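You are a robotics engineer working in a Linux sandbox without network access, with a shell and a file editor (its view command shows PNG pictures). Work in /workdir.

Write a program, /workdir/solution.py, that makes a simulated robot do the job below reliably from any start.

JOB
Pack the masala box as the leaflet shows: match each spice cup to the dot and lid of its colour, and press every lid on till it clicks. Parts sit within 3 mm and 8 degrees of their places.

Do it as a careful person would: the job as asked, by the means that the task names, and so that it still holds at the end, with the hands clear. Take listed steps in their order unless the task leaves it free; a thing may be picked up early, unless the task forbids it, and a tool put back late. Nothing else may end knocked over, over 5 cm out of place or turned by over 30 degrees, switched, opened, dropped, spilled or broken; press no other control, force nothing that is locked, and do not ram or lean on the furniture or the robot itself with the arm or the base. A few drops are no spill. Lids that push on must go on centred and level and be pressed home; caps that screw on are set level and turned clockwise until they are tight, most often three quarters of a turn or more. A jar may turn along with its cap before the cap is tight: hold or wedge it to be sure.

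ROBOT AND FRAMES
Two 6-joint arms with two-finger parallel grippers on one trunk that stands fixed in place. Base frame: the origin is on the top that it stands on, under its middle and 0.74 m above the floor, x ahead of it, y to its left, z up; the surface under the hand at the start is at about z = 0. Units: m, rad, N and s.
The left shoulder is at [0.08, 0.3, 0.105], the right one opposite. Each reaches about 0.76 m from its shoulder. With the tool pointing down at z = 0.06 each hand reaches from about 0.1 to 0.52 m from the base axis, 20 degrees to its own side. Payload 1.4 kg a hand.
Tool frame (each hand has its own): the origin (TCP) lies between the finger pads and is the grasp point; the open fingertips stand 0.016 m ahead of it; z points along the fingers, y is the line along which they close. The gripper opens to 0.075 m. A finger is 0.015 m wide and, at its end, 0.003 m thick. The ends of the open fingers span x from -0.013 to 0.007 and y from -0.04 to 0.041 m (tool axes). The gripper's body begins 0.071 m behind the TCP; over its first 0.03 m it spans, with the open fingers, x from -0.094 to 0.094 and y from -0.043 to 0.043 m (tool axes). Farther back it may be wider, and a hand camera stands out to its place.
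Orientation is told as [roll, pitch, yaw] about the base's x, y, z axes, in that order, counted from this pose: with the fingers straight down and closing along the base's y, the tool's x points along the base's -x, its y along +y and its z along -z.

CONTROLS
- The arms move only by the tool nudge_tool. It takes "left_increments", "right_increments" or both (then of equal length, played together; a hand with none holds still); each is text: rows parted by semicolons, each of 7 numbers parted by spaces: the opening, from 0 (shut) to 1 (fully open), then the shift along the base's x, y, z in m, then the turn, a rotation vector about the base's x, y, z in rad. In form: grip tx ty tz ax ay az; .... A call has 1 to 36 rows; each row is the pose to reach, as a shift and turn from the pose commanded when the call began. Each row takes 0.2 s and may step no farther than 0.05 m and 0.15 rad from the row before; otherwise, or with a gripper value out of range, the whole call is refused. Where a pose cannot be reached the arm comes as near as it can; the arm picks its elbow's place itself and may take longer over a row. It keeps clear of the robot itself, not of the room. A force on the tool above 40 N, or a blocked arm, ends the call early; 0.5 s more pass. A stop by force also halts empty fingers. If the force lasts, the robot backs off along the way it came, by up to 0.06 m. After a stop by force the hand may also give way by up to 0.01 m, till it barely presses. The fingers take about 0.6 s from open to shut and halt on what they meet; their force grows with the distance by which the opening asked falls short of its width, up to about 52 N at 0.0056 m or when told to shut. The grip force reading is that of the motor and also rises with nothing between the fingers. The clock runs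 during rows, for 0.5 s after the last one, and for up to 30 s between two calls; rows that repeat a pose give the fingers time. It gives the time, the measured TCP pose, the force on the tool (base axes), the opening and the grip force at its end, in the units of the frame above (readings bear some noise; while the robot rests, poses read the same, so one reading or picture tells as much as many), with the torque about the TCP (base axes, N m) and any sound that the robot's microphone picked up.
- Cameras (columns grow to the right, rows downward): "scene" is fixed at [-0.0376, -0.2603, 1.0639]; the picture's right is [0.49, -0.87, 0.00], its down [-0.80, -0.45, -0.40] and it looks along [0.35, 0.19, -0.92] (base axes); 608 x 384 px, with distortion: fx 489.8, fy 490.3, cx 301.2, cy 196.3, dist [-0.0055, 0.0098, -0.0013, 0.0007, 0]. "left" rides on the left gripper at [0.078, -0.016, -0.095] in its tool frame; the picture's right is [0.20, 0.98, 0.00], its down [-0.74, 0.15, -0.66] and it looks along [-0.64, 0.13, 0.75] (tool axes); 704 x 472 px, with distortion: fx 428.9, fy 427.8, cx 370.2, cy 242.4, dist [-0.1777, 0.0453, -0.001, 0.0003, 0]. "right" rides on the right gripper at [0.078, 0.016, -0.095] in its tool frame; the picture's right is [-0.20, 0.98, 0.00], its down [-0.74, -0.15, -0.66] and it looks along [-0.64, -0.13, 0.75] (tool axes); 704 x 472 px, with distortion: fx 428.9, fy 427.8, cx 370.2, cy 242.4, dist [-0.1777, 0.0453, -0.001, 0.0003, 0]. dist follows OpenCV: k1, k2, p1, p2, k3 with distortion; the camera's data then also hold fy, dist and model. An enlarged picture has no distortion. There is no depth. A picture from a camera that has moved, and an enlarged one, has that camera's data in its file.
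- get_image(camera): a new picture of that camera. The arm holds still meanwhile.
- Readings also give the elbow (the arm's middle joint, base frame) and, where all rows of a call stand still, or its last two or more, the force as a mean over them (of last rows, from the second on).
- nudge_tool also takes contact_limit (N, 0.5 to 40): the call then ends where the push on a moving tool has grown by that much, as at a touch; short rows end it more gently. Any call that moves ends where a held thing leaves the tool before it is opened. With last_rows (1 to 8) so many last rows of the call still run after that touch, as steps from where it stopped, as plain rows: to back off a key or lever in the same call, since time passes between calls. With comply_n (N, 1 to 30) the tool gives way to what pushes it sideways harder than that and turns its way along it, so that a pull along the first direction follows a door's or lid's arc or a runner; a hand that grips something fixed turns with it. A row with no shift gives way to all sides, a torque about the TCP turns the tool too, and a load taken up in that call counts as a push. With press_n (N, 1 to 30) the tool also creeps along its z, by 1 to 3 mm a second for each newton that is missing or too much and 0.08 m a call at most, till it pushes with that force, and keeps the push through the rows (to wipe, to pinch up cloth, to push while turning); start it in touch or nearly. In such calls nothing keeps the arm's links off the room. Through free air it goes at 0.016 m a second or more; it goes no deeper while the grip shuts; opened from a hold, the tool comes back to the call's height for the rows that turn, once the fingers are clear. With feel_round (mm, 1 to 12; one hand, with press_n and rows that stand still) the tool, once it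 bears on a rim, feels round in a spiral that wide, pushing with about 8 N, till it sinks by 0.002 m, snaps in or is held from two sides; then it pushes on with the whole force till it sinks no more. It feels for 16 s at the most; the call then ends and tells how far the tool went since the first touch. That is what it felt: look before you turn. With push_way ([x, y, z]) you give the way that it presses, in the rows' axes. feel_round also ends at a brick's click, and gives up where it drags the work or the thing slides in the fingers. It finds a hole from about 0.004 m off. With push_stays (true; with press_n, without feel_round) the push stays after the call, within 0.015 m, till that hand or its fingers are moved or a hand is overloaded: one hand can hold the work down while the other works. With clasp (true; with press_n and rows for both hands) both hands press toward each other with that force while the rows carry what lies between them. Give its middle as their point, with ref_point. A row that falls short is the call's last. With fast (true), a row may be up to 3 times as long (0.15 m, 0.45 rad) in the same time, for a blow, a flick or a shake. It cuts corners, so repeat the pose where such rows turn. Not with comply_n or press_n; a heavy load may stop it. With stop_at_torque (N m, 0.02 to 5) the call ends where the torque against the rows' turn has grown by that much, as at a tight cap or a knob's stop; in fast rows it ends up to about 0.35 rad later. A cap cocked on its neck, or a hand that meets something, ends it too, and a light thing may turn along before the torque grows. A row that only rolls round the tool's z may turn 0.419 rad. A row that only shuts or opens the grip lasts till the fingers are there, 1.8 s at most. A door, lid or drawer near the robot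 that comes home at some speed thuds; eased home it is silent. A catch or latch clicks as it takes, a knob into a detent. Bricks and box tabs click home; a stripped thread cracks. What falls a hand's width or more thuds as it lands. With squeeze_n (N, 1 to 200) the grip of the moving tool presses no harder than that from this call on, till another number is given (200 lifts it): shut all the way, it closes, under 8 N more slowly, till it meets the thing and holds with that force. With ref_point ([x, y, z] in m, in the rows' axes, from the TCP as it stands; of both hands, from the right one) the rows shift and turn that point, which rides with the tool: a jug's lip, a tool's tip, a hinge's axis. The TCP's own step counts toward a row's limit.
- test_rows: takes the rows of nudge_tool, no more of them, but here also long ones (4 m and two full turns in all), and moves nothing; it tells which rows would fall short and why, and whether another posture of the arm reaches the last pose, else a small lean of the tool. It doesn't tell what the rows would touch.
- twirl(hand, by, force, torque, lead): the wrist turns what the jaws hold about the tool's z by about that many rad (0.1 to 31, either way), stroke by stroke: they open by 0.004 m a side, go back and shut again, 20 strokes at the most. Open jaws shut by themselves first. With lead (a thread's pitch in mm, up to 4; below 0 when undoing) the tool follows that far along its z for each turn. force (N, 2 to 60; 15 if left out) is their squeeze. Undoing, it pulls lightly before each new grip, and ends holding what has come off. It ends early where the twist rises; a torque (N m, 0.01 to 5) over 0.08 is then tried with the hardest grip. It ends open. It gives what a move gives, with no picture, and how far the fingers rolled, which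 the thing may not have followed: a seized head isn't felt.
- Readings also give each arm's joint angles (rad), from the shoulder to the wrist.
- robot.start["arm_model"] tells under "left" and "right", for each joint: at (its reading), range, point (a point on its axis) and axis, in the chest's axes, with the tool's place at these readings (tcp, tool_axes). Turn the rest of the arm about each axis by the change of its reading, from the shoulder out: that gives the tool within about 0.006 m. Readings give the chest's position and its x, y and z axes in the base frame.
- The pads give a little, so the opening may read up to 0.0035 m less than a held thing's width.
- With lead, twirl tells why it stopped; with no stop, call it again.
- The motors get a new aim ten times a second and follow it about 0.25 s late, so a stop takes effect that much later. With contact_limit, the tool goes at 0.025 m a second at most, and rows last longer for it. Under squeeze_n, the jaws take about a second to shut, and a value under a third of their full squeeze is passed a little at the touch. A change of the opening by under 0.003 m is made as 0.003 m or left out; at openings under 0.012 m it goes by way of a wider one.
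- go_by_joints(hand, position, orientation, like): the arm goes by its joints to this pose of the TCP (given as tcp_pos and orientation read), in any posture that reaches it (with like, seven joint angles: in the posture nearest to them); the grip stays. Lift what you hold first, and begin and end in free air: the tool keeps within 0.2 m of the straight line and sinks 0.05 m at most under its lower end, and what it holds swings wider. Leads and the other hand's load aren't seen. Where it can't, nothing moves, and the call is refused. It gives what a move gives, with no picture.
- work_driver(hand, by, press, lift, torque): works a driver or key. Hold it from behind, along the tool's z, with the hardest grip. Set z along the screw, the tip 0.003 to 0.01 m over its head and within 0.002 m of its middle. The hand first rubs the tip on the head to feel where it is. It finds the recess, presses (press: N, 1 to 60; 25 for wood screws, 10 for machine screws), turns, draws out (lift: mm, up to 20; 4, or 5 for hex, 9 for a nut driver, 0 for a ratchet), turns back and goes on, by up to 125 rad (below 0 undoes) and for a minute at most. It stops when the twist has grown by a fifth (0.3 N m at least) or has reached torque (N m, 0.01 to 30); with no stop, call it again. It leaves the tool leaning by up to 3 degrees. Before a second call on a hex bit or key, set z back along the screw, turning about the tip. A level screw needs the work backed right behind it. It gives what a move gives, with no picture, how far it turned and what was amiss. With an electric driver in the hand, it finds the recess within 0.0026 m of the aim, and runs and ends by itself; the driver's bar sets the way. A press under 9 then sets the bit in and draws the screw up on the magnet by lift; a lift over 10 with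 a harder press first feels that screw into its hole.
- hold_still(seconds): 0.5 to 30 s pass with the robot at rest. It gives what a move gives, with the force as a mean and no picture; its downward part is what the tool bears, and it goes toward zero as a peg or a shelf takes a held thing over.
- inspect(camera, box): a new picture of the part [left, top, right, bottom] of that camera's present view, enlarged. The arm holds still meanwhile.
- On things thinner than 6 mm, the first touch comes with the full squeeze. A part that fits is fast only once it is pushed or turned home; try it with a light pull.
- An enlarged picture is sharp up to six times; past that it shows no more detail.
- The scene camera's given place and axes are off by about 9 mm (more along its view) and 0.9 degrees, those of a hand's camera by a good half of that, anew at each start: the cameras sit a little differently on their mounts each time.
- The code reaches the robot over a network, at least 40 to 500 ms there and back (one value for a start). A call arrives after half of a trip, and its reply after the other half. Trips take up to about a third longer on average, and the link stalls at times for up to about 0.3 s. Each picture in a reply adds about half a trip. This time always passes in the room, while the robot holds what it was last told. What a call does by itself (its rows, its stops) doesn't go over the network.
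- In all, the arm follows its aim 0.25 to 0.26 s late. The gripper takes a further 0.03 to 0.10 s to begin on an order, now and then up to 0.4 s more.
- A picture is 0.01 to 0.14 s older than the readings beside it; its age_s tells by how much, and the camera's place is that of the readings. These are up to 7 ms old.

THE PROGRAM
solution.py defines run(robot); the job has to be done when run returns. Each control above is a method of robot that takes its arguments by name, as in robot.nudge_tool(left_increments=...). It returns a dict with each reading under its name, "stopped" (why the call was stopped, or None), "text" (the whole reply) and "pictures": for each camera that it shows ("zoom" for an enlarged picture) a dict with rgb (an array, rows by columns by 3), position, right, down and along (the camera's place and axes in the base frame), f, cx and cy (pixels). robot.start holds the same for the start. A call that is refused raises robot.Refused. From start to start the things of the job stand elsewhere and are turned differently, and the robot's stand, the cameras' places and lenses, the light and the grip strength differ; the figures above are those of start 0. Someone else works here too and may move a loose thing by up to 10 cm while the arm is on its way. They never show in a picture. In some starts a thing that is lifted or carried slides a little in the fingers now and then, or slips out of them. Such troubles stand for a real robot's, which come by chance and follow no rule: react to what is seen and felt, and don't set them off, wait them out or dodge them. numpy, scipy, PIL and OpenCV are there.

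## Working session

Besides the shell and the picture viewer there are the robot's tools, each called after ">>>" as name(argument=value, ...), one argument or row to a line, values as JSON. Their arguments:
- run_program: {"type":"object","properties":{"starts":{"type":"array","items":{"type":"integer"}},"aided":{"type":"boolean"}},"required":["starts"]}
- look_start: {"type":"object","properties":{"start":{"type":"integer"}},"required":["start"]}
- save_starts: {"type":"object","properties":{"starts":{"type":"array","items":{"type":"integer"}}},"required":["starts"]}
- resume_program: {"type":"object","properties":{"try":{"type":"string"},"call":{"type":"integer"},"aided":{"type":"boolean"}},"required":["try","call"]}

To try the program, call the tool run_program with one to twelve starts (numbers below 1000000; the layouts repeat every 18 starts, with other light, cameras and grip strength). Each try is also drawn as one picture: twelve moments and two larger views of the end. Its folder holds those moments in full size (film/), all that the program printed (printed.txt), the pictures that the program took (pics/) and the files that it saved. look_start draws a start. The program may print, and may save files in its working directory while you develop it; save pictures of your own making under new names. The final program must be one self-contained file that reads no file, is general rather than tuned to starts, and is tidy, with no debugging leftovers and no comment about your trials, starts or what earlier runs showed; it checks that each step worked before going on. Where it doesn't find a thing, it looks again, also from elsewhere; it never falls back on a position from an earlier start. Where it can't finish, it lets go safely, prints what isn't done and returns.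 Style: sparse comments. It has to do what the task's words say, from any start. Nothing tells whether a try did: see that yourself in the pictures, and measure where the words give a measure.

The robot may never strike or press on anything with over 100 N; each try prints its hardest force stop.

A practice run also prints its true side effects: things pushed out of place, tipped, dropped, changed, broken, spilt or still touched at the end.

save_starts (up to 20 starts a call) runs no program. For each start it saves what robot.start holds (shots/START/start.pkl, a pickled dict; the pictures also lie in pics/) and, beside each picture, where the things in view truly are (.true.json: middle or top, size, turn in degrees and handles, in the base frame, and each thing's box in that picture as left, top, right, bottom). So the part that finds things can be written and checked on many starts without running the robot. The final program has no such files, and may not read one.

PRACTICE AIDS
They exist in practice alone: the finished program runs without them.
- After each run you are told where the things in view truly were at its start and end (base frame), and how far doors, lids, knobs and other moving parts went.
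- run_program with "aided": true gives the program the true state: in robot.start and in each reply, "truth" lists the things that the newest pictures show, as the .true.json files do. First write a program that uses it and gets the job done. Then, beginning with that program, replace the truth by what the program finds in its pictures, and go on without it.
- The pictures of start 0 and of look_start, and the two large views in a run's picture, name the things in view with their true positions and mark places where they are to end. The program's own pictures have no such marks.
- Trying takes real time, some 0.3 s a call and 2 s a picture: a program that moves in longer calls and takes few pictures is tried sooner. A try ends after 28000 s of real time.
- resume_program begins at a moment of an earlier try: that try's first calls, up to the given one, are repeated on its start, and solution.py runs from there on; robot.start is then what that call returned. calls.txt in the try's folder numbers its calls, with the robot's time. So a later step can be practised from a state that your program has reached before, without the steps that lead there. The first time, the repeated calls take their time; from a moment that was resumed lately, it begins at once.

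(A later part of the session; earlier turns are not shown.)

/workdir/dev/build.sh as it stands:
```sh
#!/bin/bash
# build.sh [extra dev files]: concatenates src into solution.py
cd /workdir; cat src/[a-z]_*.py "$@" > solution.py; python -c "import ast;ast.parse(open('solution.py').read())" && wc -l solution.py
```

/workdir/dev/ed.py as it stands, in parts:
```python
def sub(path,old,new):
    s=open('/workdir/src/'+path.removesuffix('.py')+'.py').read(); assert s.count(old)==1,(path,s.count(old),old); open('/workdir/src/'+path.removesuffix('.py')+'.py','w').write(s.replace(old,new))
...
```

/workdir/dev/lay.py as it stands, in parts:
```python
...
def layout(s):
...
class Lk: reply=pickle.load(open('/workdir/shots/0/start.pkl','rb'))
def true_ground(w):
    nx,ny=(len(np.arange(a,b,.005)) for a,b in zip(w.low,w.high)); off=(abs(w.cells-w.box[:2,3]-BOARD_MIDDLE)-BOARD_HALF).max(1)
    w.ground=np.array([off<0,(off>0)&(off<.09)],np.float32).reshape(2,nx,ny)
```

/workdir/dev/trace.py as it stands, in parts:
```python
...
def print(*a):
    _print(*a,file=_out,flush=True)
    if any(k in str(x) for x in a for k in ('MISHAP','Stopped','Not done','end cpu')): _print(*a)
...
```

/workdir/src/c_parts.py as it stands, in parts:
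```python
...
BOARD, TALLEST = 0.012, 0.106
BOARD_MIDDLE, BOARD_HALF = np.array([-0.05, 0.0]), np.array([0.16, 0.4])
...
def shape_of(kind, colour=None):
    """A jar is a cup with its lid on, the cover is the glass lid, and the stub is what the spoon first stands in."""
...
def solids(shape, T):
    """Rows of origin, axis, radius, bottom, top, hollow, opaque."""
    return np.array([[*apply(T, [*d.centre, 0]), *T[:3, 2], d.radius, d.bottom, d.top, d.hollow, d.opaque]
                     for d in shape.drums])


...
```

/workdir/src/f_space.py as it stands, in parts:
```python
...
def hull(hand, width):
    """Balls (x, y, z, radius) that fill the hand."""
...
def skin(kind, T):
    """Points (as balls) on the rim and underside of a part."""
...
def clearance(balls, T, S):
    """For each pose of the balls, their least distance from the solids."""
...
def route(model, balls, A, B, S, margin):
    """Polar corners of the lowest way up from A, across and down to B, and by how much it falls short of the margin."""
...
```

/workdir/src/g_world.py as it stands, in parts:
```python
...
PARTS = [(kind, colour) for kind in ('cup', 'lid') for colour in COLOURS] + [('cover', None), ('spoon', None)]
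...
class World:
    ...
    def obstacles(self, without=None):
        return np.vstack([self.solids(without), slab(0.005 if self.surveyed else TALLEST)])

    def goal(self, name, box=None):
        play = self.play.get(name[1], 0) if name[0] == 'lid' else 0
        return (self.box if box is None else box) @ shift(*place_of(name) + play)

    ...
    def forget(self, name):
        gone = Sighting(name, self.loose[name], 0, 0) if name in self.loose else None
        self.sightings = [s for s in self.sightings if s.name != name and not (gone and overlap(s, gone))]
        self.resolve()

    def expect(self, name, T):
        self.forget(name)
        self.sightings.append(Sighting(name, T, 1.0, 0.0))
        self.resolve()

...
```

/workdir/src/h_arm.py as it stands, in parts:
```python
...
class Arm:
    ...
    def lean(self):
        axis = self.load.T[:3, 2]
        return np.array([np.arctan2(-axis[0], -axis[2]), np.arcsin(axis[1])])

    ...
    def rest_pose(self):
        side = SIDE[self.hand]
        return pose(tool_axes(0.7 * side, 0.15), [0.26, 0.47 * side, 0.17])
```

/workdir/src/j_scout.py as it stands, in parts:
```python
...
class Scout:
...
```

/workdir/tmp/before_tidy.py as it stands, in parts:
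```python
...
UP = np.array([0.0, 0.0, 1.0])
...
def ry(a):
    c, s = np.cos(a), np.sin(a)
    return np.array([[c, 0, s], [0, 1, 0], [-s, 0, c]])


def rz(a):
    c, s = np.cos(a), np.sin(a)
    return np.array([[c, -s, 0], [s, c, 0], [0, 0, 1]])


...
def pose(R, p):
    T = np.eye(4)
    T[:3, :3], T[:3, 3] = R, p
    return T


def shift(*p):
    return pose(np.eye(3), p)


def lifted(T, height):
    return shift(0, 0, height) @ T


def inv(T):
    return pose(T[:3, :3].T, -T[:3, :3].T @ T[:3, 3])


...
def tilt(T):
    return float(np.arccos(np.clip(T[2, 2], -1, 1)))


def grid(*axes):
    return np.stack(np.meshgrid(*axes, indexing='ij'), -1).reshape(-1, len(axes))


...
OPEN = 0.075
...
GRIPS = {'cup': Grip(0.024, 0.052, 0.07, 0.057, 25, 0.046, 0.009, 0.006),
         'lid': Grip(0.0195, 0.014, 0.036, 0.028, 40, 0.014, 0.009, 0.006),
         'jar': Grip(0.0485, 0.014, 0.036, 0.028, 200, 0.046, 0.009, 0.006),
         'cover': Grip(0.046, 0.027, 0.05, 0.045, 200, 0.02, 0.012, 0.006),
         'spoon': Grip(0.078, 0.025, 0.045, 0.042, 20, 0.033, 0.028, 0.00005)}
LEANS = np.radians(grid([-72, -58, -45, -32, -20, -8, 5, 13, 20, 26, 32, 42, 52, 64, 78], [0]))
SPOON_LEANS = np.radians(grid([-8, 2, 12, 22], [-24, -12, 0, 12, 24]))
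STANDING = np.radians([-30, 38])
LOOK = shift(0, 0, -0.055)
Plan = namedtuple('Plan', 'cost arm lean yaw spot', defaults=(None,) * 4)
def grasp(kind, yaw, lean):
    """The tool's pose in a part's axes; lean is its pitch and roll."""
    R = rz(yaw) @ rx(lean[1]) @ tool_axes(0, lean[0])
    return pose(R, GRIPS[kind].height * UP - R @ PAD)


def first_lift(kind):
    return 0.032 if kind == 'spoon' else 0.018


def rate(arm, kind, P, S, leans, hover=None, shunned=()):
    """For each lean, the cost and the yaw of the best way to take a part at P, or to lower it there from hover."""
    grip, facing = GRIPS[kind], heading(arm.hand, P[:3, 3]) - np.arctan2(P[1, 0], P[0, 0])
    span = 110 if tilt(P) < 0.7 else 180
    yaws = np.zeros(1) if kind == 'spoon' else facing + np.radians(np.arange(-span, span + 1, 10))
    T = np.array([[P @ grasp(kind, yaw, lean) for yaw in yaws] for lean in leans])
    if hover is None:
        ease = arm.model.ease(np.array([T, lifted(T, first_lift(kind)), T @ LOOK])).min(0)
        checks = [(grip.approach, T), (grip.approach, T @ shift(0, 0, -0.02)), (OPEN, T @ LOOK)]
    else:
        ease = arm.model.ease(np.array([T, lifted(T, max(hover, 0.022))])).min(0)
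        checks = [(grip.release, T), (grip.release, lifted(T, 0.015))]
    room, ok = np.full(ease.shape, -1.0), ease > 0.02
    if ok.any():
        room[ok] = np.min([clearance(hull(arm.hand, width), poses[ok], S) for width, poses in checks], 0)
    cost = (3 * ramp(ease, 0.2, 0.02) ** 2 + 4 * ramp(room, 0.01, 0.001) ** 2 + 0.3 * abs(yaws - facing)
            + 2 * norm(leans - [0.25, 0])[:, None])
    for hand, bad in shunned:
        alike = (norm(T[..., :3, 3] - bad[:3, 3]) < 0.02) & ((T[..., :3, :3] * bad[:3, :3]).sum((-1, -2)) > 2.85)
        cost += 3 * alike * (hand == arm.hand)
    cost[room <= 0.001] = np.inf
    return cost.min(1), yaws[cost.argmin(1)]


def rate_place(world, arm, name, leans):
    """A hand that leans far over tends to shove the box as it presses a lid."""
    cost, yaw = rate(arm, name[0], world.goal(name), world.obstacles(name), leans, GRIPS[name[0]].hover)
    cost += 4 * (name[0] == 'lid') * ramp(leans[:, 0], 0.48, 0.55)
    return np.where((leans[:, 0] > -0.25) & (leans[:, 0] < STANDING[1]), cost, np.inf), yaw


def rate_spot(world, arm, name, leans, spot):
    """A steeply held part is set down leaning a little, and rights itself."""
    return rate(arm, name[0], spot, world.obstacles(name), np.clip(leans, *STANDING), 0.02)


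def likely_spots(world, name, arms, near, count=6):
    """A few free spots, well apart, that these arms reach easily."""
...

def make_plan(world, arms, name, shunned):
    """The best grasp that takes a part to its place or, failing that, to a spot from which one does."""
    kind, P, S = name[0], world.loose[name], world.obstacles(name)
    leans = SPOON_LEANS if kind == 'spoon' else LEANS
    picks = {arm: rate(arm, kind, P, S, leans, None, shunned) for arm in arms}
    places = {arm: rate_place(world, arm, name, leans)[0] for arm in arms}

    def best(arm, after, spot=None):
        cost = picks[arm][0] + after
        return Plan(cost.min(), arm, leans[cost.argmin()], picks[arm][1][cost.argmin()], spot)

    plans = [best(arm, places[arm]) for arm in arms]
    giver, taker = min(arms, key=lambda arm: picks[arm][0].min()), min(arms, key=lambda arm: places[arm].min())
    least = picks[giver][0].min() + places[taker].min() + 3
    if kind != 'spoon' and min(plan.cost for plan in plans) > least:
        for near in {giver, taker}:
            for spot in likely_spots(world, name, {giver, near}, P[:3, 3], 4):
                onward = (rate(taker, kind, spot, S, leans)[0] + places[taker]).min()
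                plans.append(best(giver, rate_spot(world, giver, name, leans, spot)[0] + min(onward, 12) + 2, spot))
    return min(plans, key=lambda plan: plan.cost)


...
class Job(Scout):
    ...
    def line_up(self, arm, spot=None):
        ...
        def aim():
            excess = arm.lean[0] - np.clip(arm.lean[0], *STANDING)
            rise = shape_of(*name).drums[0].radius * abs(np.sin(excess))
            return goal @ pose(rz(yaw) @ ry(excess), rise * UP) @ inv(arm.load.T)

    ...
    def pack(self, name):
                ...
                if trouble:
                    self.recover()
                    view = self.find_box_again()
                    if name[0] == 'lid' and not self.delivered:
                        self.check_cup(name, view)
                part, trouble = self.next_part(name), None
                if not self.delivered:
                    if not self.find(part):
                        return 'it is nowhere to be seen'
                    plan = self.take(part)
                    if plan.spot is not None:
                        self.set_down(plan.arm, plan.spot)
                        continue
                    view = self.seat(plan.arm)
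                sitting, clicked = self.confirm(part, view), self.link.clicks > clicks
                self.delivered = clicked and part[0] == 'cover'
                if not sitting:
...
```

View /workdir/tmp/sheet.png

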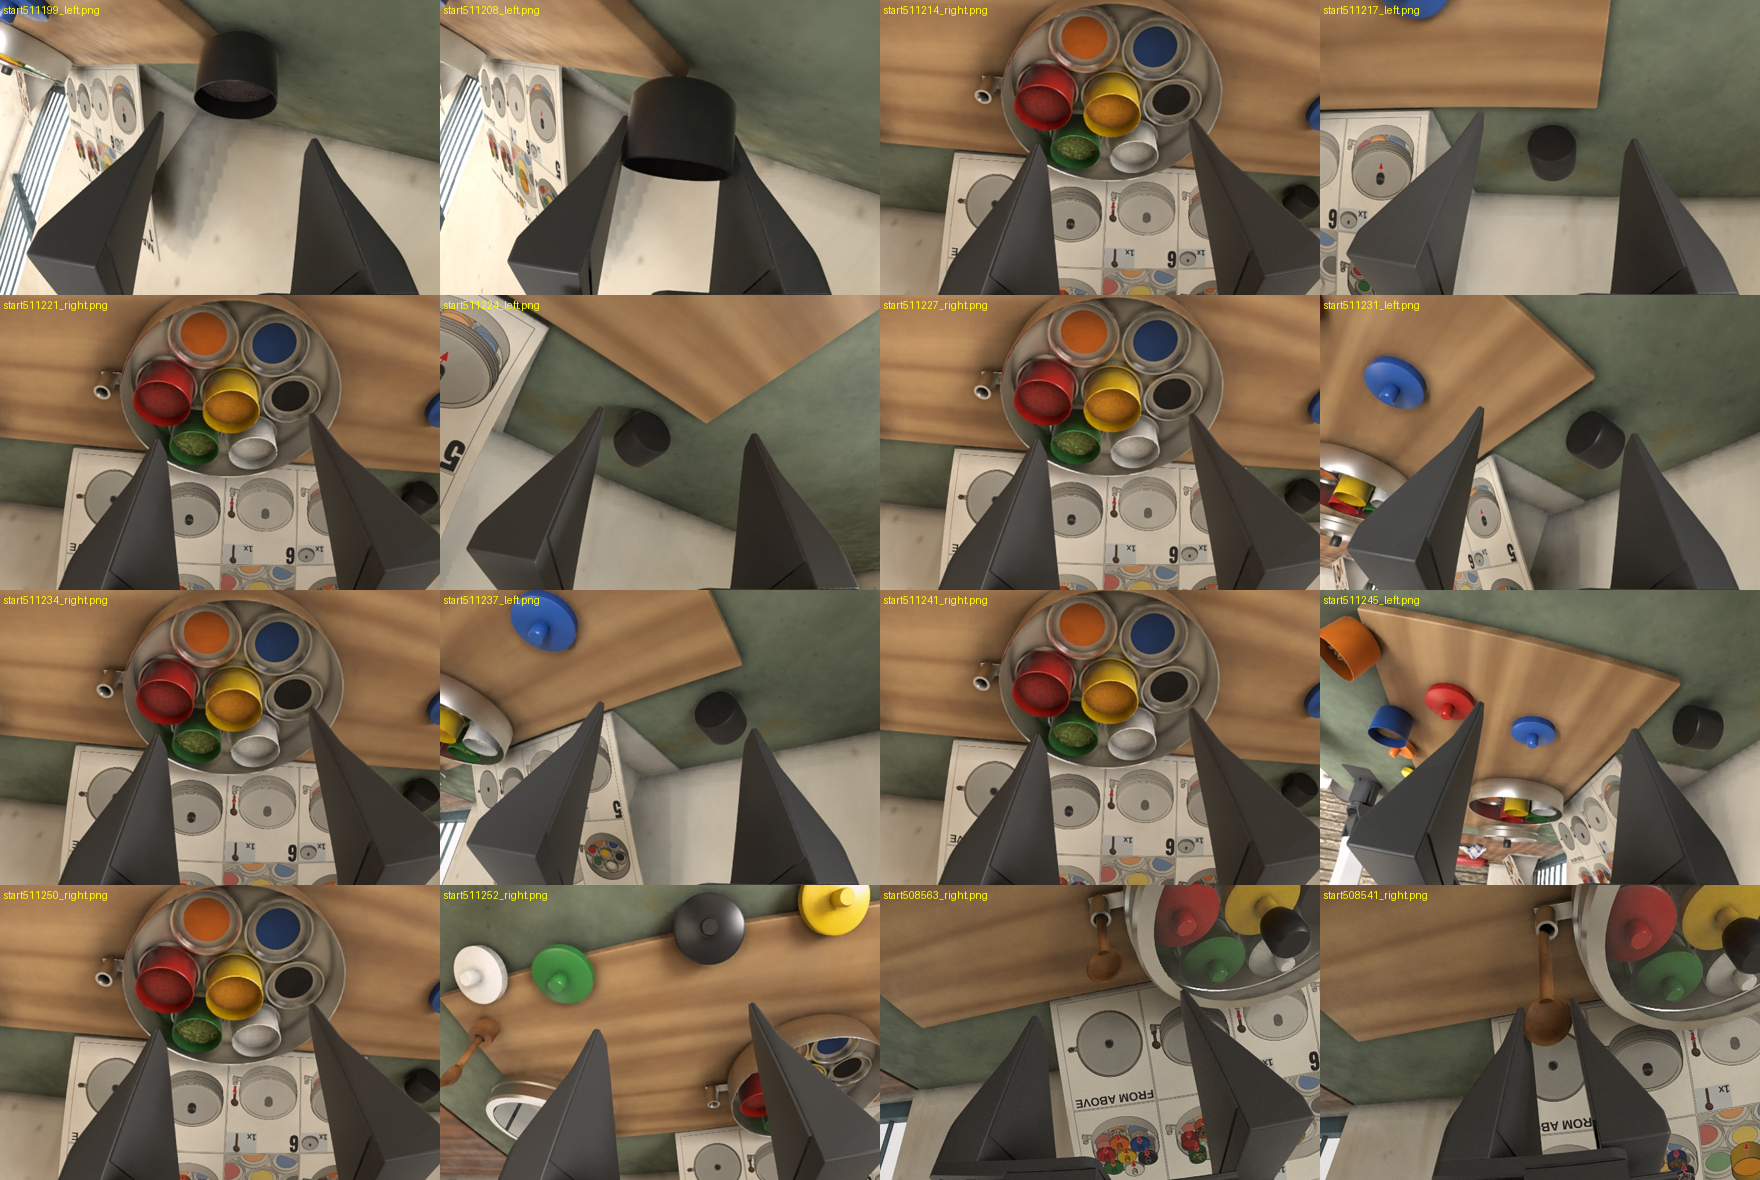

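```bash
cd /workdir; cat dev/mkresume.py; echo ------; cat dev/trace.py; echo -----; cat dev/rp.py; echo ----; cat dev/ed.py; ls dev tmp | tr '\n' ' '
```

```text
# mkresume.py RUN NPACKED : writes tmp/resume.py, which restores the calibration and goes on from part NPACKED
import sys,pickle,base64
L,A,box=pickle.load(open('/workdir/runs/%s/log.pkl'%sys.argv[1],'rb'))[:3]
open('/workdir/tmp/resume.py','w').write('''
import base64 as _b
def _resume(self):
    A,box=_pickle.loads(_b.b64decode(%r))
    self.link.robot.start.setdefault('pictures',{})
    for c in ('left','right'): self.link.robot.start['pictures'][c]=self.link.picture(c)
    for arm,(h,x,m,g) in zip(self.arms,A): arm.model,arm.mount,arm.grey=Model(h,x),m,g
    self.world=w=World(box); w.packed=set(PARTS[:%d]); w.surveyed=len(w.packed)>=15
    w.last_seen[('spoon',None)]=box[:3,3]+[-.16,-.36,0]
    if not w.surveyed:
        for arm,T in sorted(self.tour(8),key=lambda s:s[0].hand):
            v=self.look(arm,T)
            if v: w.observe(v,.5)
        w.surveyed=True
Job.survey=_resume
'''%(base64.b64encode(pickle.dumps((A,box))),int(sys.argv[2])))
------


# dev tracing
import time as _time, pickle as _pickle, functools as _ft
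np.set_printoptions(precision=1,suppress=True,linewidth=200)
_LOG=[]; _ST=[]; _NP=[0]; _J=[None]
def _mm(x): return np.round(np.asarray(x)*1e3,1)
def _clock(): return '%6.1f'%_J[0].link.reply['clock']
def _wrap(owner,name,after):
    f=getattr(owner,name) if isinstance(owner,type) else owner[name]
    def g(*a,**k):
        r=f(*a,**k); after(r,*a,**k); return r
    if isinstance(owner,type): setattr(owner,name,g)
    else: owner[name]=g
def _act(r,self,control,**k):
    _LOG.append((control,k,{a:b for a,b in r.items() if a!='pictures'}))
    h=[x for x in SIDE if x+'_increments' in k]
    ex=[l for l in r['text'].split('\n') if not l.startswith(('left_','right_','chest','clock','stop')) and 'joints allow' not in l]
    opt={a:b for a,b in k.items() if 'increments' not in a}
    if ex or r['stopped'] or opt:
        print(_clock(),'#%d'%len(_LOG),opt,r['stopped'],ex,*([np.array(r[h[0]+'_ft_force']),'w',_mm(r[h[0]+'_width']),r[h[0]+'_grasp_force']] if h else []))
def _pic(self,camera):
    R=self.robot.get_image(camera=camera); r=R['pictures'][camera]
    _LOG.append(('get_image',camera,dict(r,rgb=None),R.get('truth'))); _NP[0]+=1
    if R.get('truth') and _NOW[0] and _NOW[0][0]=='spoon':
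        print('   truth',[(t['name'],t['centre'],t['yaw'],t['tilt'],t.get('foot_top_z')) for t in R['truth'] if t['name'] in ('spice spoon','masala box')])
    return r
_wrap(Link,'act',_act); Link.picture=_pic
def _f(f): return 'q%.2f s%.2f p%.2f'%(f.quality,f.seen,f.proof)
_wrap(globals(),'calibrate',lambda r,*a:print(_clock(),'calibrate',len(a[1]),_mm(r[0][:3,3]),np.degrees(np.arctan2(r[0][1,0],r[0][0,0])).round(1),len(r[1])))
_wrap(globals(),'make_plan',lambda p,w,arms,n,sh:print(_clock(),'PLAN',n,_mm(w.loose[n][:3,3]),'t%.0f'%np.degrees(tilt(w.loose[n])),'%.1f'%p.cost,p.arm.hand,np.degrees([*p.lean,p.yaw]).round(),None if p.spot is None else _mm(p.spot[:3,3])))
_F=[None]
def _keep(f,*a,**k): _F.append(f)
_wrap(globals(),'fit',_keep)
def _load(f,self,arm,view,*a):
    T=inv(arm.T)@f.T; g=apply(T,GRIPS[arm.load.name[0]].height*UP)-PAD
    print(_clock(),'#%d'%len(_LOG),'load',arm.load.name[0],_f(f),'pt',_mm(g),'lean',np.degrees(arm.lean),'w',_mm(arm.width))
_wrap(Job,'see_load',_load)
_sb=Scout.see_box
def _see_box(self,view,others=NOTHING):
    _ST.append(('box',len(_LOG),self.world.box,set(self.world.packed),dict(self.world.loose),others))
    old=self.world.box; del _F[:]; r=_sb(self,view,others); print(_clock(),'box',_f(max(_F,key=lambda f:f.quality)),len(_F),None if r is None else _mm(between(old,r))); return r
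Scout.see_box=_see_box
def _sits(r,f,name,box):
    off=inv(box@shift(*place_of(name)))@f.T
    print(_clock(),'#%d'%len(_LOG),'SITS' if r else 'NOTSIT',name,_f(f),_mm(apply(off,.025*UP)-.025*UP),'tilt',np.degrees(rotvec(off[:3,:3])))
_wrap(globals(),'sits',_sits)
_wrap(Arm,'lower',lambda r,*a:print(_clock(),'  lowered, left',_mm(r)))
class Mishap(Mishap):
    def __init__(self,m): super().__init__(m); print(_clock(),'#%d'%len(_LOG),'MISHAP',_NOW[0],m[:70])
_NOW=[None]; _pk=Job.pack
def _pack(self,name): _NOW[0]=name; return _pk(self,name)
Job.pack=_pack
_wrap(World,'observe',lambda f,self,v,reach,w=None:w and print(_clock(),'#%d'%len(_LOG),'observe',w,f and (_f(f),_mm(f.T[:3,3]).tolist(),round(np.degrees(tilt(f.T))))))
def _settle(r,self,T,point=np.zeros(3),within=0.0007,tries=3):
    print(_clock(),'#%d'%len(_LOG),'  settled',_mm(apply(self.T,point)-apply(T,point)),_mm(between(T,self.T)[:3]))
_wrap(Arm,'settle',_settle)
_wrap(Scout,'survey',lambda r,self:print(_clock(),'surveyed; missing',[n for n in PARTS if n not in self.world.loose],'cpu %.0f'%_time.process_time()))
import sys as _sys
_out=open('trace.txt','w'); _print=print
def print(*a):
    _print(*a,file=_out,flush=True)
    if any(k in str(x) for x in a for k in ('MISHAP','Stopped','Not done','end cpu')): _print(*a)
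def run(robot):
    _J[0]=job=Job(robot)
    try: job.run()
    finally:
        print(_clock(),'end cpu %.0f pics %d calls %d packed %d'%(_time.process_time(),_NP[0],len(_LOG),len(job.world.packed) if job.world else -1))
        _pickle.dump((_LOG,[(a.hand,a.model.x,a.mount,a.grey) for a in job.arms],job.world and job.world.box,_ST),open('log.pkl','wb'))
-----
exec(open('/workdir/dev/lg.py').read())
from PIL import Image
np.set_printoptions(precision=2,suppress=True,linewidth=170)
def picfile(run,i):
    # i: 1-based number in the trace log
    L=log(run)[0]; n=sum(l[0]=='get_image' for l in L[:i])
    fs=sorted(f for f in glob.glob('/workdir/runs/%s/pics/*.png'%run) if not os.path.basename(f).startswith('000'))
    return fs[n-1]
def view_of(run,i):
    L,A,box=log(run); c,hand,pic=L[i-1][:3]; assert c=='get_image',c
    pic=dict(pic,rgb=np.array(Image.open(picfile(run,i)).convert('RGB')))
    class Lk: reply=before(L,i)
    arm=Arm(Lk,hand); arm.model,arm.mount,arm.grey=A[hand]
    v=arm.develop(Photo(pic,arm.joints,arm.width))
    return arm,v,box
def draw(view,shape,T,others=NOTHING,im=None,k=2,col=None):
    im=cv2.resize(view.rgb,None,fx=k,fy=k,interpolation=cv2.INTER_CUBIC) if im is None else im
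    o=outline(view,shape,T,others)
    if len(o.pts)==0: return im
    gap,w=find_edges(view,o.px,o.normal,1.2,o.colour); sup=w*np.exp(-(gap/(1.5/o.trust**.25))**2)
    for p,s in zip(o.px,sup): cv2.circle(im,tuple(((p+.5)*k-.5).round().astype(int)),1,col or ((0,255,0) if s>.4 else (255,0,255)),-1)
    return im
def ff(f): return 'q%.2f s%.2f p%.2f'%(f.quality,f.seen,f.proof)
----
def sub(path,old,new):
    s=open('/workdir/src/'+path.removesuffix('.py')+'.py').read(); assert s.count(old)==1,(path,s.count(old),old); open('/workdir/src/'+path.removesuffix('.py')+'.py','w').write(s.replace(old,new))
def span(path,a,b,new):
    s=open('/workdir/src/'+path.removesuffix('.py')+'.py').read(); i=s.index(a); j=len(s) if b is None else s.index(b,i); open('/workdir/src/'+path.removesuffix('.py')+'.py','w').write(s[:i]+new+s[j:])
dev: a1.py a2.py a3.py a4.py a5.py a6.py arm1.py arm2.py arm3.py arm4.py boxes.py build.sh cam.py dims.py drops.py dry.py e1.py e2.py e3.py e4.py e5.py ed.py ev1.py ev10.py ev11.py ev12.py ev13.py ev14.py ev15.py ev16.py ev2.py ev3.py ev4.py ev5.py ev6.py ev7.py ev8.py ev9.py evalset.py explib.py fit0.py fit1.py kin.py lab.py lay.py leans.py leans2.py lg.py load.py mk.sh mkresume.py plot.py presses.py rp.py slides.py slips.py tl.py touches.py trace.py x_drop.py x_settle.py  tmp: 007_start0.png 007_start11.png 008_start10.png 008_start13.png 008_start15.png 008_start2.png 008_start3.png 008_start4.png 008_start5.png 008_start8.png D_004_start9.pkl a.png a.py arm.pkl before_tidy.py boot.pkl colours.pkl det.pkl e.py e1.py e2.py edit.py ev12.npy ev16_038.pkl ev16_039.pkl final_043.py labels.pkl m.png m0.png m1.png m2.png mounts.pkl poses.pkl poses2.pkl poses3.pkl r434.py r450.py resume.py resume_cup.py resume_jar.py s.png sheet.png solution_022.py sp.py src_017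 src_019 src_022 src_036 src_037 src_038 src_042 t.py t1.py t2.py t3.py t4.py t5.py t59.py tones.pkl v.py var.png worlds.pkl 
```

```bash
cd /workdir && rm -rf tmp/src_043 && cp -r src tmp/src_043 && python - <<'E'
exec(open('dev/ed.py').read())
sub('i_plan',"""SPOON_LEANS =""","""LYING_LEANS = np.radians(grid([-140, -128, -116, -104, -92, 92, 104, 116, 128, 140], [0]))
SPOON_LEANS =""")
sub('i_plan','''def rate_spot(world, arm, name, leans, spot):
    """A steeply held part is set down leaning a little, and rights itself."""
    return rate(arm, name[0], spot, world.obstacles(name), np.clip(leans, *STANDING), 0.02)
''','''def excess_lean(leans, spot):
    """A steeply held part is set on its foot leaning by this much, and rights itself."""
    return (leans - np.clip(leans, *STANDING)) * (tilt(spot) < LYING)


def rate_spot(world, arm, name, leans, spot):
    return rate(arm, name[0], spot, world.obstacles(name), leans - excess_lean(leans, spot), 0.02)
''')
sub('i_plan',"STANDING = np.radians([-30, 38])","STANDING, LYING = np.radians([-30, 38]), 0.7")
sub('i_plan',"span = 110 if tilt(P) < 0.7 else 180","span = 110 if tilt(P) < LYING else 180")
sub('i_plan','''def make_plan(''','''def turning_plans(world, arm, name, shunned):
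    """Ways to lay a toppled cup down again so that it can be taken from its mouth's side."""
    P, S, body = world.loose[name], world.obstacles(name), shape_of(*name).drums[0]
    picks, yaws = rate(arm, name[0], P, S, LYING_LEANS, None, shunned)
    spots = likely_spots(world, name, [arm], P[:3, 3], 3) if picks.min() < np.inf else ()
    for spot, turn in product(spots, np.radians(np.arange(0, 360, 30))):
        spot = spot @ pose(rz(turn) @ ry(np.pi / 2), body.radius * UP) @ shift(0, 0, -body.top / 2)
        cost = picks + rate_spot(world, arm, name, LYING_LEANS, spot)[0] + 3 * rate(arm, name[0], spot, S, LEANS)[0].min()
        yield Plan(cost.min(), arm, LYING_LEANS[cost.argmin()], yaws[cost.argmin()], spot)


def make_plan(''')
sub('i_plan','''    return min(plans, key=lambda plan: plan.cost)''','''    if kind == 'cup' and tilt(P) > LYING and all(plan.cost == np.inf for plan in plans):
        plans += [plan for arm in arms for plan in turning_plans(world, arm, name, shunned)]
    return min(plans, key=lambda plan: plan.cost)''')
sub('k_job',"excess = arm.lean[0] - np.clip(arm.lean[0], *STANDING)","excess = excess_lean(arm.lean, goal)[0]")
sub('k_job',"'it is nowhere to be seen'","'it is nowhere to be seen within reach'")
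E
dev/build.sh; cat dev/ev8.py; cat dev/lg.py; cat tmp/resume_cup.py | cut -c1-200; ls runs | grep -E "511|_start(7|25|43|61|79)$"
```

```text
1819 solution.py
# parts displaced by up to 10 cm (or dropped along the way): is there a chain of plans and routes?
exec(open('/workdir/dev/lay.py').read())
import time,sys
from multiprocessing import Pool
np.set_printoptions(precision=3,suppress=True,linewidth=170)
class Rb: start=Lk.reply; Refused=Exception
def chain(sc,name,P):
    w=sc.world; kind=name[0]; steps=[]
    for hop in range(4):
        w.expect(name,P); p=make_plan(w,sc.arms,name,[])
        if p.cost==np.inf: return steps+['NOPLAN']
        arm=p.arm; T=P@grasp(kind,p.yaw,p.lean); arm.load=None; arm.opening=OPEN
        if route(arm.model,hull(arm.hand,OPEN),arm.rest_pose(),T@LOOK,w.obstacles(),.022)[1]>.7*.022: return steps+['NOWAY-in']
        w.forget(name); L=inv(grasp(kind,0,p.lean)); balls=np.vstack([hull(arm.hand,GRIPS[kind].width),skin(kind,L)])
        lean=p.lean[None]
        if p.spot is None: (c,),(yaw,)=rate_place(w,arm,name,lean); goal=w.goal(name); hov=GRIPS[kind].hover
        else: (c,),(yaw,)=rate_spot(w,arm,name,lean,p.spot); goal=p.spot; hov=first_lift(kind)
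        ex=p.lean[0]-np.clip(p.lean[0],*STANDING)
        B=lifted(goal@pose(rz(yaw)@ry(ex),0)@inv(L),hov)
        way,short=route(arm.model,balls,lifted(T,first_lift(kind)),B,w.obstacles(),.022)
        if short>.7*.022:
            print(p,short); print(np.array(way))
            for a,b in zip(way,way[1:]):
                Q=np.array(sweep(arm.hand,a,b,.02)); print((clearance(balls,Q,w.obstacles())*1e3).round(),arm.model.ease(Q).round(2))
            return steps+['NOWAY-out']
        steps.append('%s%.0f'%(arm.hand[0],p.cost))
        if p.spot is None: return steps
        P=p.spot
    return steps+['LOOP']
def one(s):
    cv2.setNumThreads(1); rng=np.random.default_rng(s+100*int(sys.argv[1])); box,o=layout(s); out=[]; n=0
    while n<int(sys.argv[2]):
        sc=Scout(Rb); sc.world=w=World(box); true_ground(w); w.surveyed=True
        for arm in sc.arms: arm.model=Model(arm.hand,Model.MEAN+Model.SPREAD*rng.normal(size=19))
        k=rng.integers(16); name=PARTS[k]
        if name not in o: continue
        w.packed=set(PARTS[:k])
        for m,T in o.items():
            if m not in w.packed and m!=name: w.expect(m,T)
        a=rng.uniform(0,6.3); p=o[name][:3,3]+rng.uniform(.04,.1)*np.array([np.cos(a),np.sin(a),0])
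        r=shape_of(name[0]).drums[0].radius; off=(abs(p[:2]-box[:2,3]-BOARD_MIDDLE)-BOARD_HALF).max()
        if abs(off)<r*.5: continue
        p[2]=BOARD if off<0 else 0; P=shift(*p)
        if clearance(np.array([[0,0,.015,0]]),P,w.solids()[1:])<max(r,.014)+.001: continue
        n+=1; st=chain(sc,name,P)
        if st[-1].isupper() or 'NO' in st[-1]: out.append('%s %s %s'%(name,p,st))
    return s,out
for s,out in Pool(2).imap(one,eval(sys.argv[3]) if len(sys.argv)>3 else range(18)): print(s,*out,sep=' | ',flush=True)
exec(open('/workdir/dev/lab.py').read())
def log(run):
    L,A,box=pickle.load(open('/workdir/runs/%s/log.pkl'%run,'rb'))[:3]
    return L,{h:(Model(h,x),m,g) for h,x,m,g in A},box
def rows(k): return np.array([r.split() for v in k for r in ([] if 'incr' not in v else k[v].split(';'))],float)
def before(L,i): return next(l[2] for l in L[:i][::-1] if l[0]!='get_image')

import base64 as _b
def _resume(self):
    A,box=_pickle.loads(_b.b64decode(b'gASVLgQAAAAAAABdlCgojARsZWZ0lIwWbnVtcHkuX2NvcmUubXVsdGlhcnJheZSMDF9yZWNvbnN0cnVjdJSTlIwFbnVtcHmUjAduZGFycmF5lJOUSwCFlEMBYpSHlFKUKEsBSxOFlGgFjAVkdHlwZZSTlIwCZjiUi
    self.link.robot.start.setdefault('pictures',{})
    for c in ('left','right'): self.link.robot.start['pictures'][c]=self.link.picture(c)
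    for arm,(h,x,m,g) in zip(self.arms,A): arm.model,arm.mount,arm.grey=Model(h,x),m,g
    self.world=w=World(box); w.packed=set(PARTS[:12]); w.surveyed=len(w.packed)>=15
    w.last_seen[('spoon',None)]=box[:3,3]+[-.16,-.36,0]
    if not w.surveyed:
        for arm,T in sorted(self.tour(8),key=lambda s:s[0].hand):
            v=self.look(arm,T)
            if v: w.observe(v,.5)
        w.surveyed=True
Job.survey=_resume
_r0=_resume
def _resume2(self):
    _r0(self)
    w=self.world
    view=self.find_box_again()
    name=('lid','blue')
    print('loose',{k:_mm(v[:3,3]).tolist() for k,v in w.loose.items()})
    w.handled.add(name)
    self.check_cup(name,view)
    print('packed cup', ('cup','blue') in w.packed)
Job.survey=_resume2
del STEPS[3:]
018_start43
043_start511
```

```bash
cd /workdir && cat > dev/ev17.py <<'E'
# toppled cups near where they were taken: is there a chain of plans and routes?
exec(open('/workdir/dev/lay.py').read())
import time,sys
from multiprocessing import Pool
np.set_printoptions(precision=3,suppress=True,linewidth=170)
class Rb: start=Lk.reply; Refused=Exception
def chain(sc,name,P):
    w=sc.world; kind=name[0]; steps=[]
    for hop in range(5):
        w.expect(name,P); t=time.time(); p=make_plan(w,sc.arms,name,[]); t=time.time()-t
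        if p.cost==np.inf: return steps+['NOPLAN']
        arm=p.arm; T=P@grasp(kind,p.yaw,p.lean); arm.load=None; arm.opening=OPEN
        if route(arm.model,hull(arm.hand,OPEN),arm.rest_pose(),T@LOOK,w.obstacles(),.022)[1]>.7*.022: return steps+['NOWAY-in']
        w.forget(name); L=inv(grasp(kind,0,p.lean)); balls=np.vstack([hull(arm.hand,GRIPS[kind].width),skin(kind,L)])
        lean=p.lean[None]
        if p.spot is None: (c,),(yaw,)=rate_place(w,arm,name,lean); goal=w.goal(name); hov=GRIPS[kind].hover
        else: (c,),(yaw,)=rate_spot(w,arm,name,lean,p.spot); goal=p.spot; hov=first_lift(kind)
        ex=excess_lean(p.lean,goal)[0]
        B=lifted(goal@pose(rz(yaw)@ry(ex),.026*abs(np.sin(ex))*UP)@inv(L),hov)
        way,short=route(arm.model,balls,lifted(T,first_lift(kind)),B,w.obstacles(),.022)
        if short>.7*.022: return steps+['NOWAY-out']
        steps.append('%s%.0f/%.0f/%.0fs'%(arm.hand[0],p.cost,np.degrees(p.lean[0]),t))
        if p.spot is None: return steps
        P=p.spot
    return steps+['LOOP']
def one(s):
    cv2.setNumThreads(1); rng=np.random.default_rng(s+100*int(sys.argv[1])); box,o=layout(s); out=[]; n=0
    while n<int(sys.argv[2]):
        sc=Scout(Rb); sc.world=w=World(box); true_ground(w); w.surveyed=True
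        k=rng.integers(7); name=PARTS[k]
        if name not in o: continue
        w.packed=set(PARTS[:k])
        for m,T in o.items():
            if m not in w.packed and m!=name: w.expect(m,T)
        a=rng.uniform(0,6.3); p=o[name][:3,3]+rng.uniform(.0,.1)*np.array([np.cos(a),np.sin(a),0])
        off=(abs(p[:2]-box[:2,3]-BOARD_MIDDLE)-BOARD_HALF).max()
        if abs(off)<.02: continue
        p[2]=(BOARD if off<0 else 0)+.026; turn=rng.uniform(-np.pi,np.pi)
        if clearance(np.array([[0,0,0,0]]),shift(*p),w.solids()[1:])<.033: continue
        P=pose(rz(turn)@ry(np.pi/2),p)@shift(0,0,-.018)@pose(rz(rng.uniform(0,6.3)),[0,0,0])
        n+=1; out.append('%s %s turn %4.0f %s'%(name[1],p[:2],np.degrees(turn),chain(sc,name,P)))
    return s,out
for s,out in Pool(2).imap(one,eval(sys.argv[3]) if len(sys.argv)>3 else range(18)):
    for x in out: print(s,x,flush=True)
E
time timeout 570 python dev/ev17.py 0 4
```

```text
0 blue [0.485 0.224] turn -174 ['l6/-32/1s', 'l1/13/0s']
0 black [0.586 0.263] turn   83 ['l9/-72/0s', 'l1/20/0s']
0 white [0.402 0.075] turn  129 ['l7/-32/1s', 'r1/20/0s']
0 yellow [0.466 0.111] turn  -28 ['r13/-72/0s', 'r0/13/0s']
1 white [0.434 0.003] turn  162 ['l7/-45/1s', 'r1/13/0s']
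1 white [0.346 0.045] turn  -33 ['l14/92/1s', 'l6/64/1s', 'r1/13/0s']
1 yellow [ 0.497 -0.054] turn  -61 ['NOPLAN']
1 green [0.502 0.115] turn   90 ['l6/78/1s', 'r1/20/0s']
2 red [0.283 0.343] turn -112 ['l5/64/1s', 'r0/13/0s']
2 red [0.28  0.413] turn  -28 ['l5/64/1s', 'r0/13/0s']
2 orange [0.236 0.222] turn -113 ['r9/-32/1s', 'r3/13/0s']
2 white [0.389 0.223] turn   65 ['l5/64/1s', 'r1/20/0s']
3 blue [0.414 0.455] turn   30 ['l12/92/1s', 'l5/52/1s', 'r1/13/0s']
3 black [0.315 0.405] turn    6 ['l8/78/0s', 'l0/13/0s']
3 blue [0.345 0.336] turn  164 ['l6/-32/1s', 'r1/13/0s']
3 orange [0.365 0.322] turn   31 ['l8/78/1s', 'r3/13/0s']
4 yellow [0.45  0.067] turn  109 ['l7/-45/1s', 'r0/13/0s']
4 black [0.441 0.234] turn   -8 ['l12/92/3s', 'l5/52/0s', 'l1/20/0s']
4 yellow [0.516 0.088] turn  169 ['l7/-58/1s', 'r0/13/0s']
4 blue [0.325 0.212] turn   74 ['l5/64/1s', 'l1/13/0s']
5 blue [0.318 0.127] turn  -42 ['r6/64/0s', 'r1/13/0s']
5 yellow [0.499 0.093] turn  171 ['l7/-58/1s', 'r0/13/0s']
5 blue [0.28  0.153] turn   64 ['l6/64/1s', 'r1/13/0s']
5 blue [0.294 0.112] turn  137 ['l6/-32/1s', 'r1/13/0s']
6 white [0.329 0.081] turn  -45 ['r7/-58/0s', 'r0/13/0s']
6 white [ 0.305 -0.   ] turn  -61 ['r7/78/0s', 'r0/13/0s']
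6 white [0.431 0.077] turn -177 ['l7/-58/1s', 'r0/13/0s']
6 red [0.372 0.312] turn  -24 ['l6/78/1s', 'r0/13/0s']
7 black [0.506 0.322] turn -178 ['l7/-45/1s', 'r1/13/0s']
7 white [ 0.318 -0.044] turn  105 ['l7/-45/1s', 'r1/13/0s']
7 white [ 0.434 -0.011] turn -122 ['l5/64/1s', 'r1/13/0s']
7 white [ 0.387 -0.01 ] turn -176 ['r7/-45/0s', 'r1/13/0s']
8 blue [0.241 0.507] turn  104 ['l5/64/1s', 'l0/13/0s']
8 yellow [0.471 0.403] turn  -87 ['l7/78/0s', 'l0/13/0s']
8 green [0.444 0.45 ] turn  148 ['l10/-45/0s', 'l1/20/0s']
8 blue [0.151 0.527] turn -100 ['l7/-58/0s', 'l0/13/0s']
9 orange [0.195 0.357] turn  -23 ['l8/64/1s', 'r3/13/0s']
9 orange [0.194 0.358] turn  119 ['l7/52/1s', 'r3/13/0s']
9 white [0.348 0.279] turn  176 ['l7/-32/1s', 'r1/20/0s']
9 black [0.408 0.3  ] turn  105 ['l6/52/0s', 'l1/20/0s']
10 blue [0.257 0.088] turn -126 ['l5/64/1s', 'r1/13/0s']
10 orange [0.428 0.162] turn  -64 ['r8/64/0s', 'r3/13/0s']
10 orange [0.385 0.182] turn  -90 ['r9/-45/0s', 'r3/13/0s']
10 blue [ 0.278 -0.058] turn  -58 ['r6/78/0s', 'r1/13/0s']
11 blue [ 0.303 -0.002] turn -127 ['r7/-32/0s', 'r1/13/0s']
11 white [0.412 0.006] turn  161 ['r7/-45/1s', 'r1/13/0s']
11 orange [0.337 0.071] turn  -81 ['l8/78/1s', 'r3/13/0s']
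11 green [0.501 0.029] turn    4 ['l13/104/3s', 'l6/64/1s', 'r1/20/0s']
12 red [0.437 0.203] turn  -97 ['l5/64/1s', 'r0/13/0s']
12 black [0.585 0.189] turn -179 ['l7/-45/1s', 'r1/13/0s']
12 yellow [0.515 0.016] turn  -30 ['r13/104/3s', 'r5/64/0s', 'r0/13/0s']
12 blue [ 0.328 -0.011] turn -112 ['l6/78/1s', 'r1/13/0s']
13 orange [0.286 0.082] turn  -86 ['l8/78/1s', 'r3/13/0s']
13 orange [0.293 0.126] turn -179 ['r7/52/0s', 'r3/13/0s']
13 orange [0.159 0.175] turn  -33 ['r7/64/0s', 'r3/13/0s']
13 green [0.498 0.09 ] turn   36 ['l6/78/1s', 'r1/20/0s']
14 blue [0.368 0.124] turn   17 ['l13/104/3s', 'l5/52/1s', 'l1/13/0s']
14 blue [0.303 0.172] turn   54 ['l5/64/1s', 'l1/13/0s']
14 green [0.507 0.27 ] turn  141 ['l7/-45/1s', 'r1/20/0s']
14 red [0.342 0.267] turn -125 ['l6/78/1s', 'r0/13/0s']
15 orange [0.414 0.059] turn -164 ['r8/-32/0s', 'r3/13/0s']
15 black [0.262 0.18 ] turn  -56 ['r7/-32/0s', 'r1/13/0s']
15 orange [0.402 0.089] turn  140 ['l8/-32/1s', 'r3/13/0s']
15 orange [0.44  0.065] turn  168 ['l9/-45/1s', 'r3/13/0s']
16 white [0.408 0.101] turn  -55 ['r8/-45/0s', 'r1/20/0s']
16 white [0.504 0.109] turn  127 ['l7/-58/1s', 'r1/20/0s']
16 blue [0.344 0.157] turn  165 ['r6/78/1s', 'l1/13/0s']
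16 green [0.561 0.234] turn  -80 ['l14/-72/1s', 'r1/20/0s']
17 black [0.419 0.219] turn  -89 ['l5/64/0s', 'l1/20/0s']
17 black [0.505 0.271] turn  120 ['l6/52/0s', 'l1/20/0s']
17 black [0.418 0.221] turn -116 ['l6/78/0s', 'l1/20/0s']
17 white [0.357 0.134] turn  -17 ['r13/-72/0s', 'r1/20/0s']
real	1m0.340s
user	1m50.733s
sys	0m4.689s
```

```bash
cd /workdir && dev/build.sh dev/trace.py
```

```text
1888 solution.py
```

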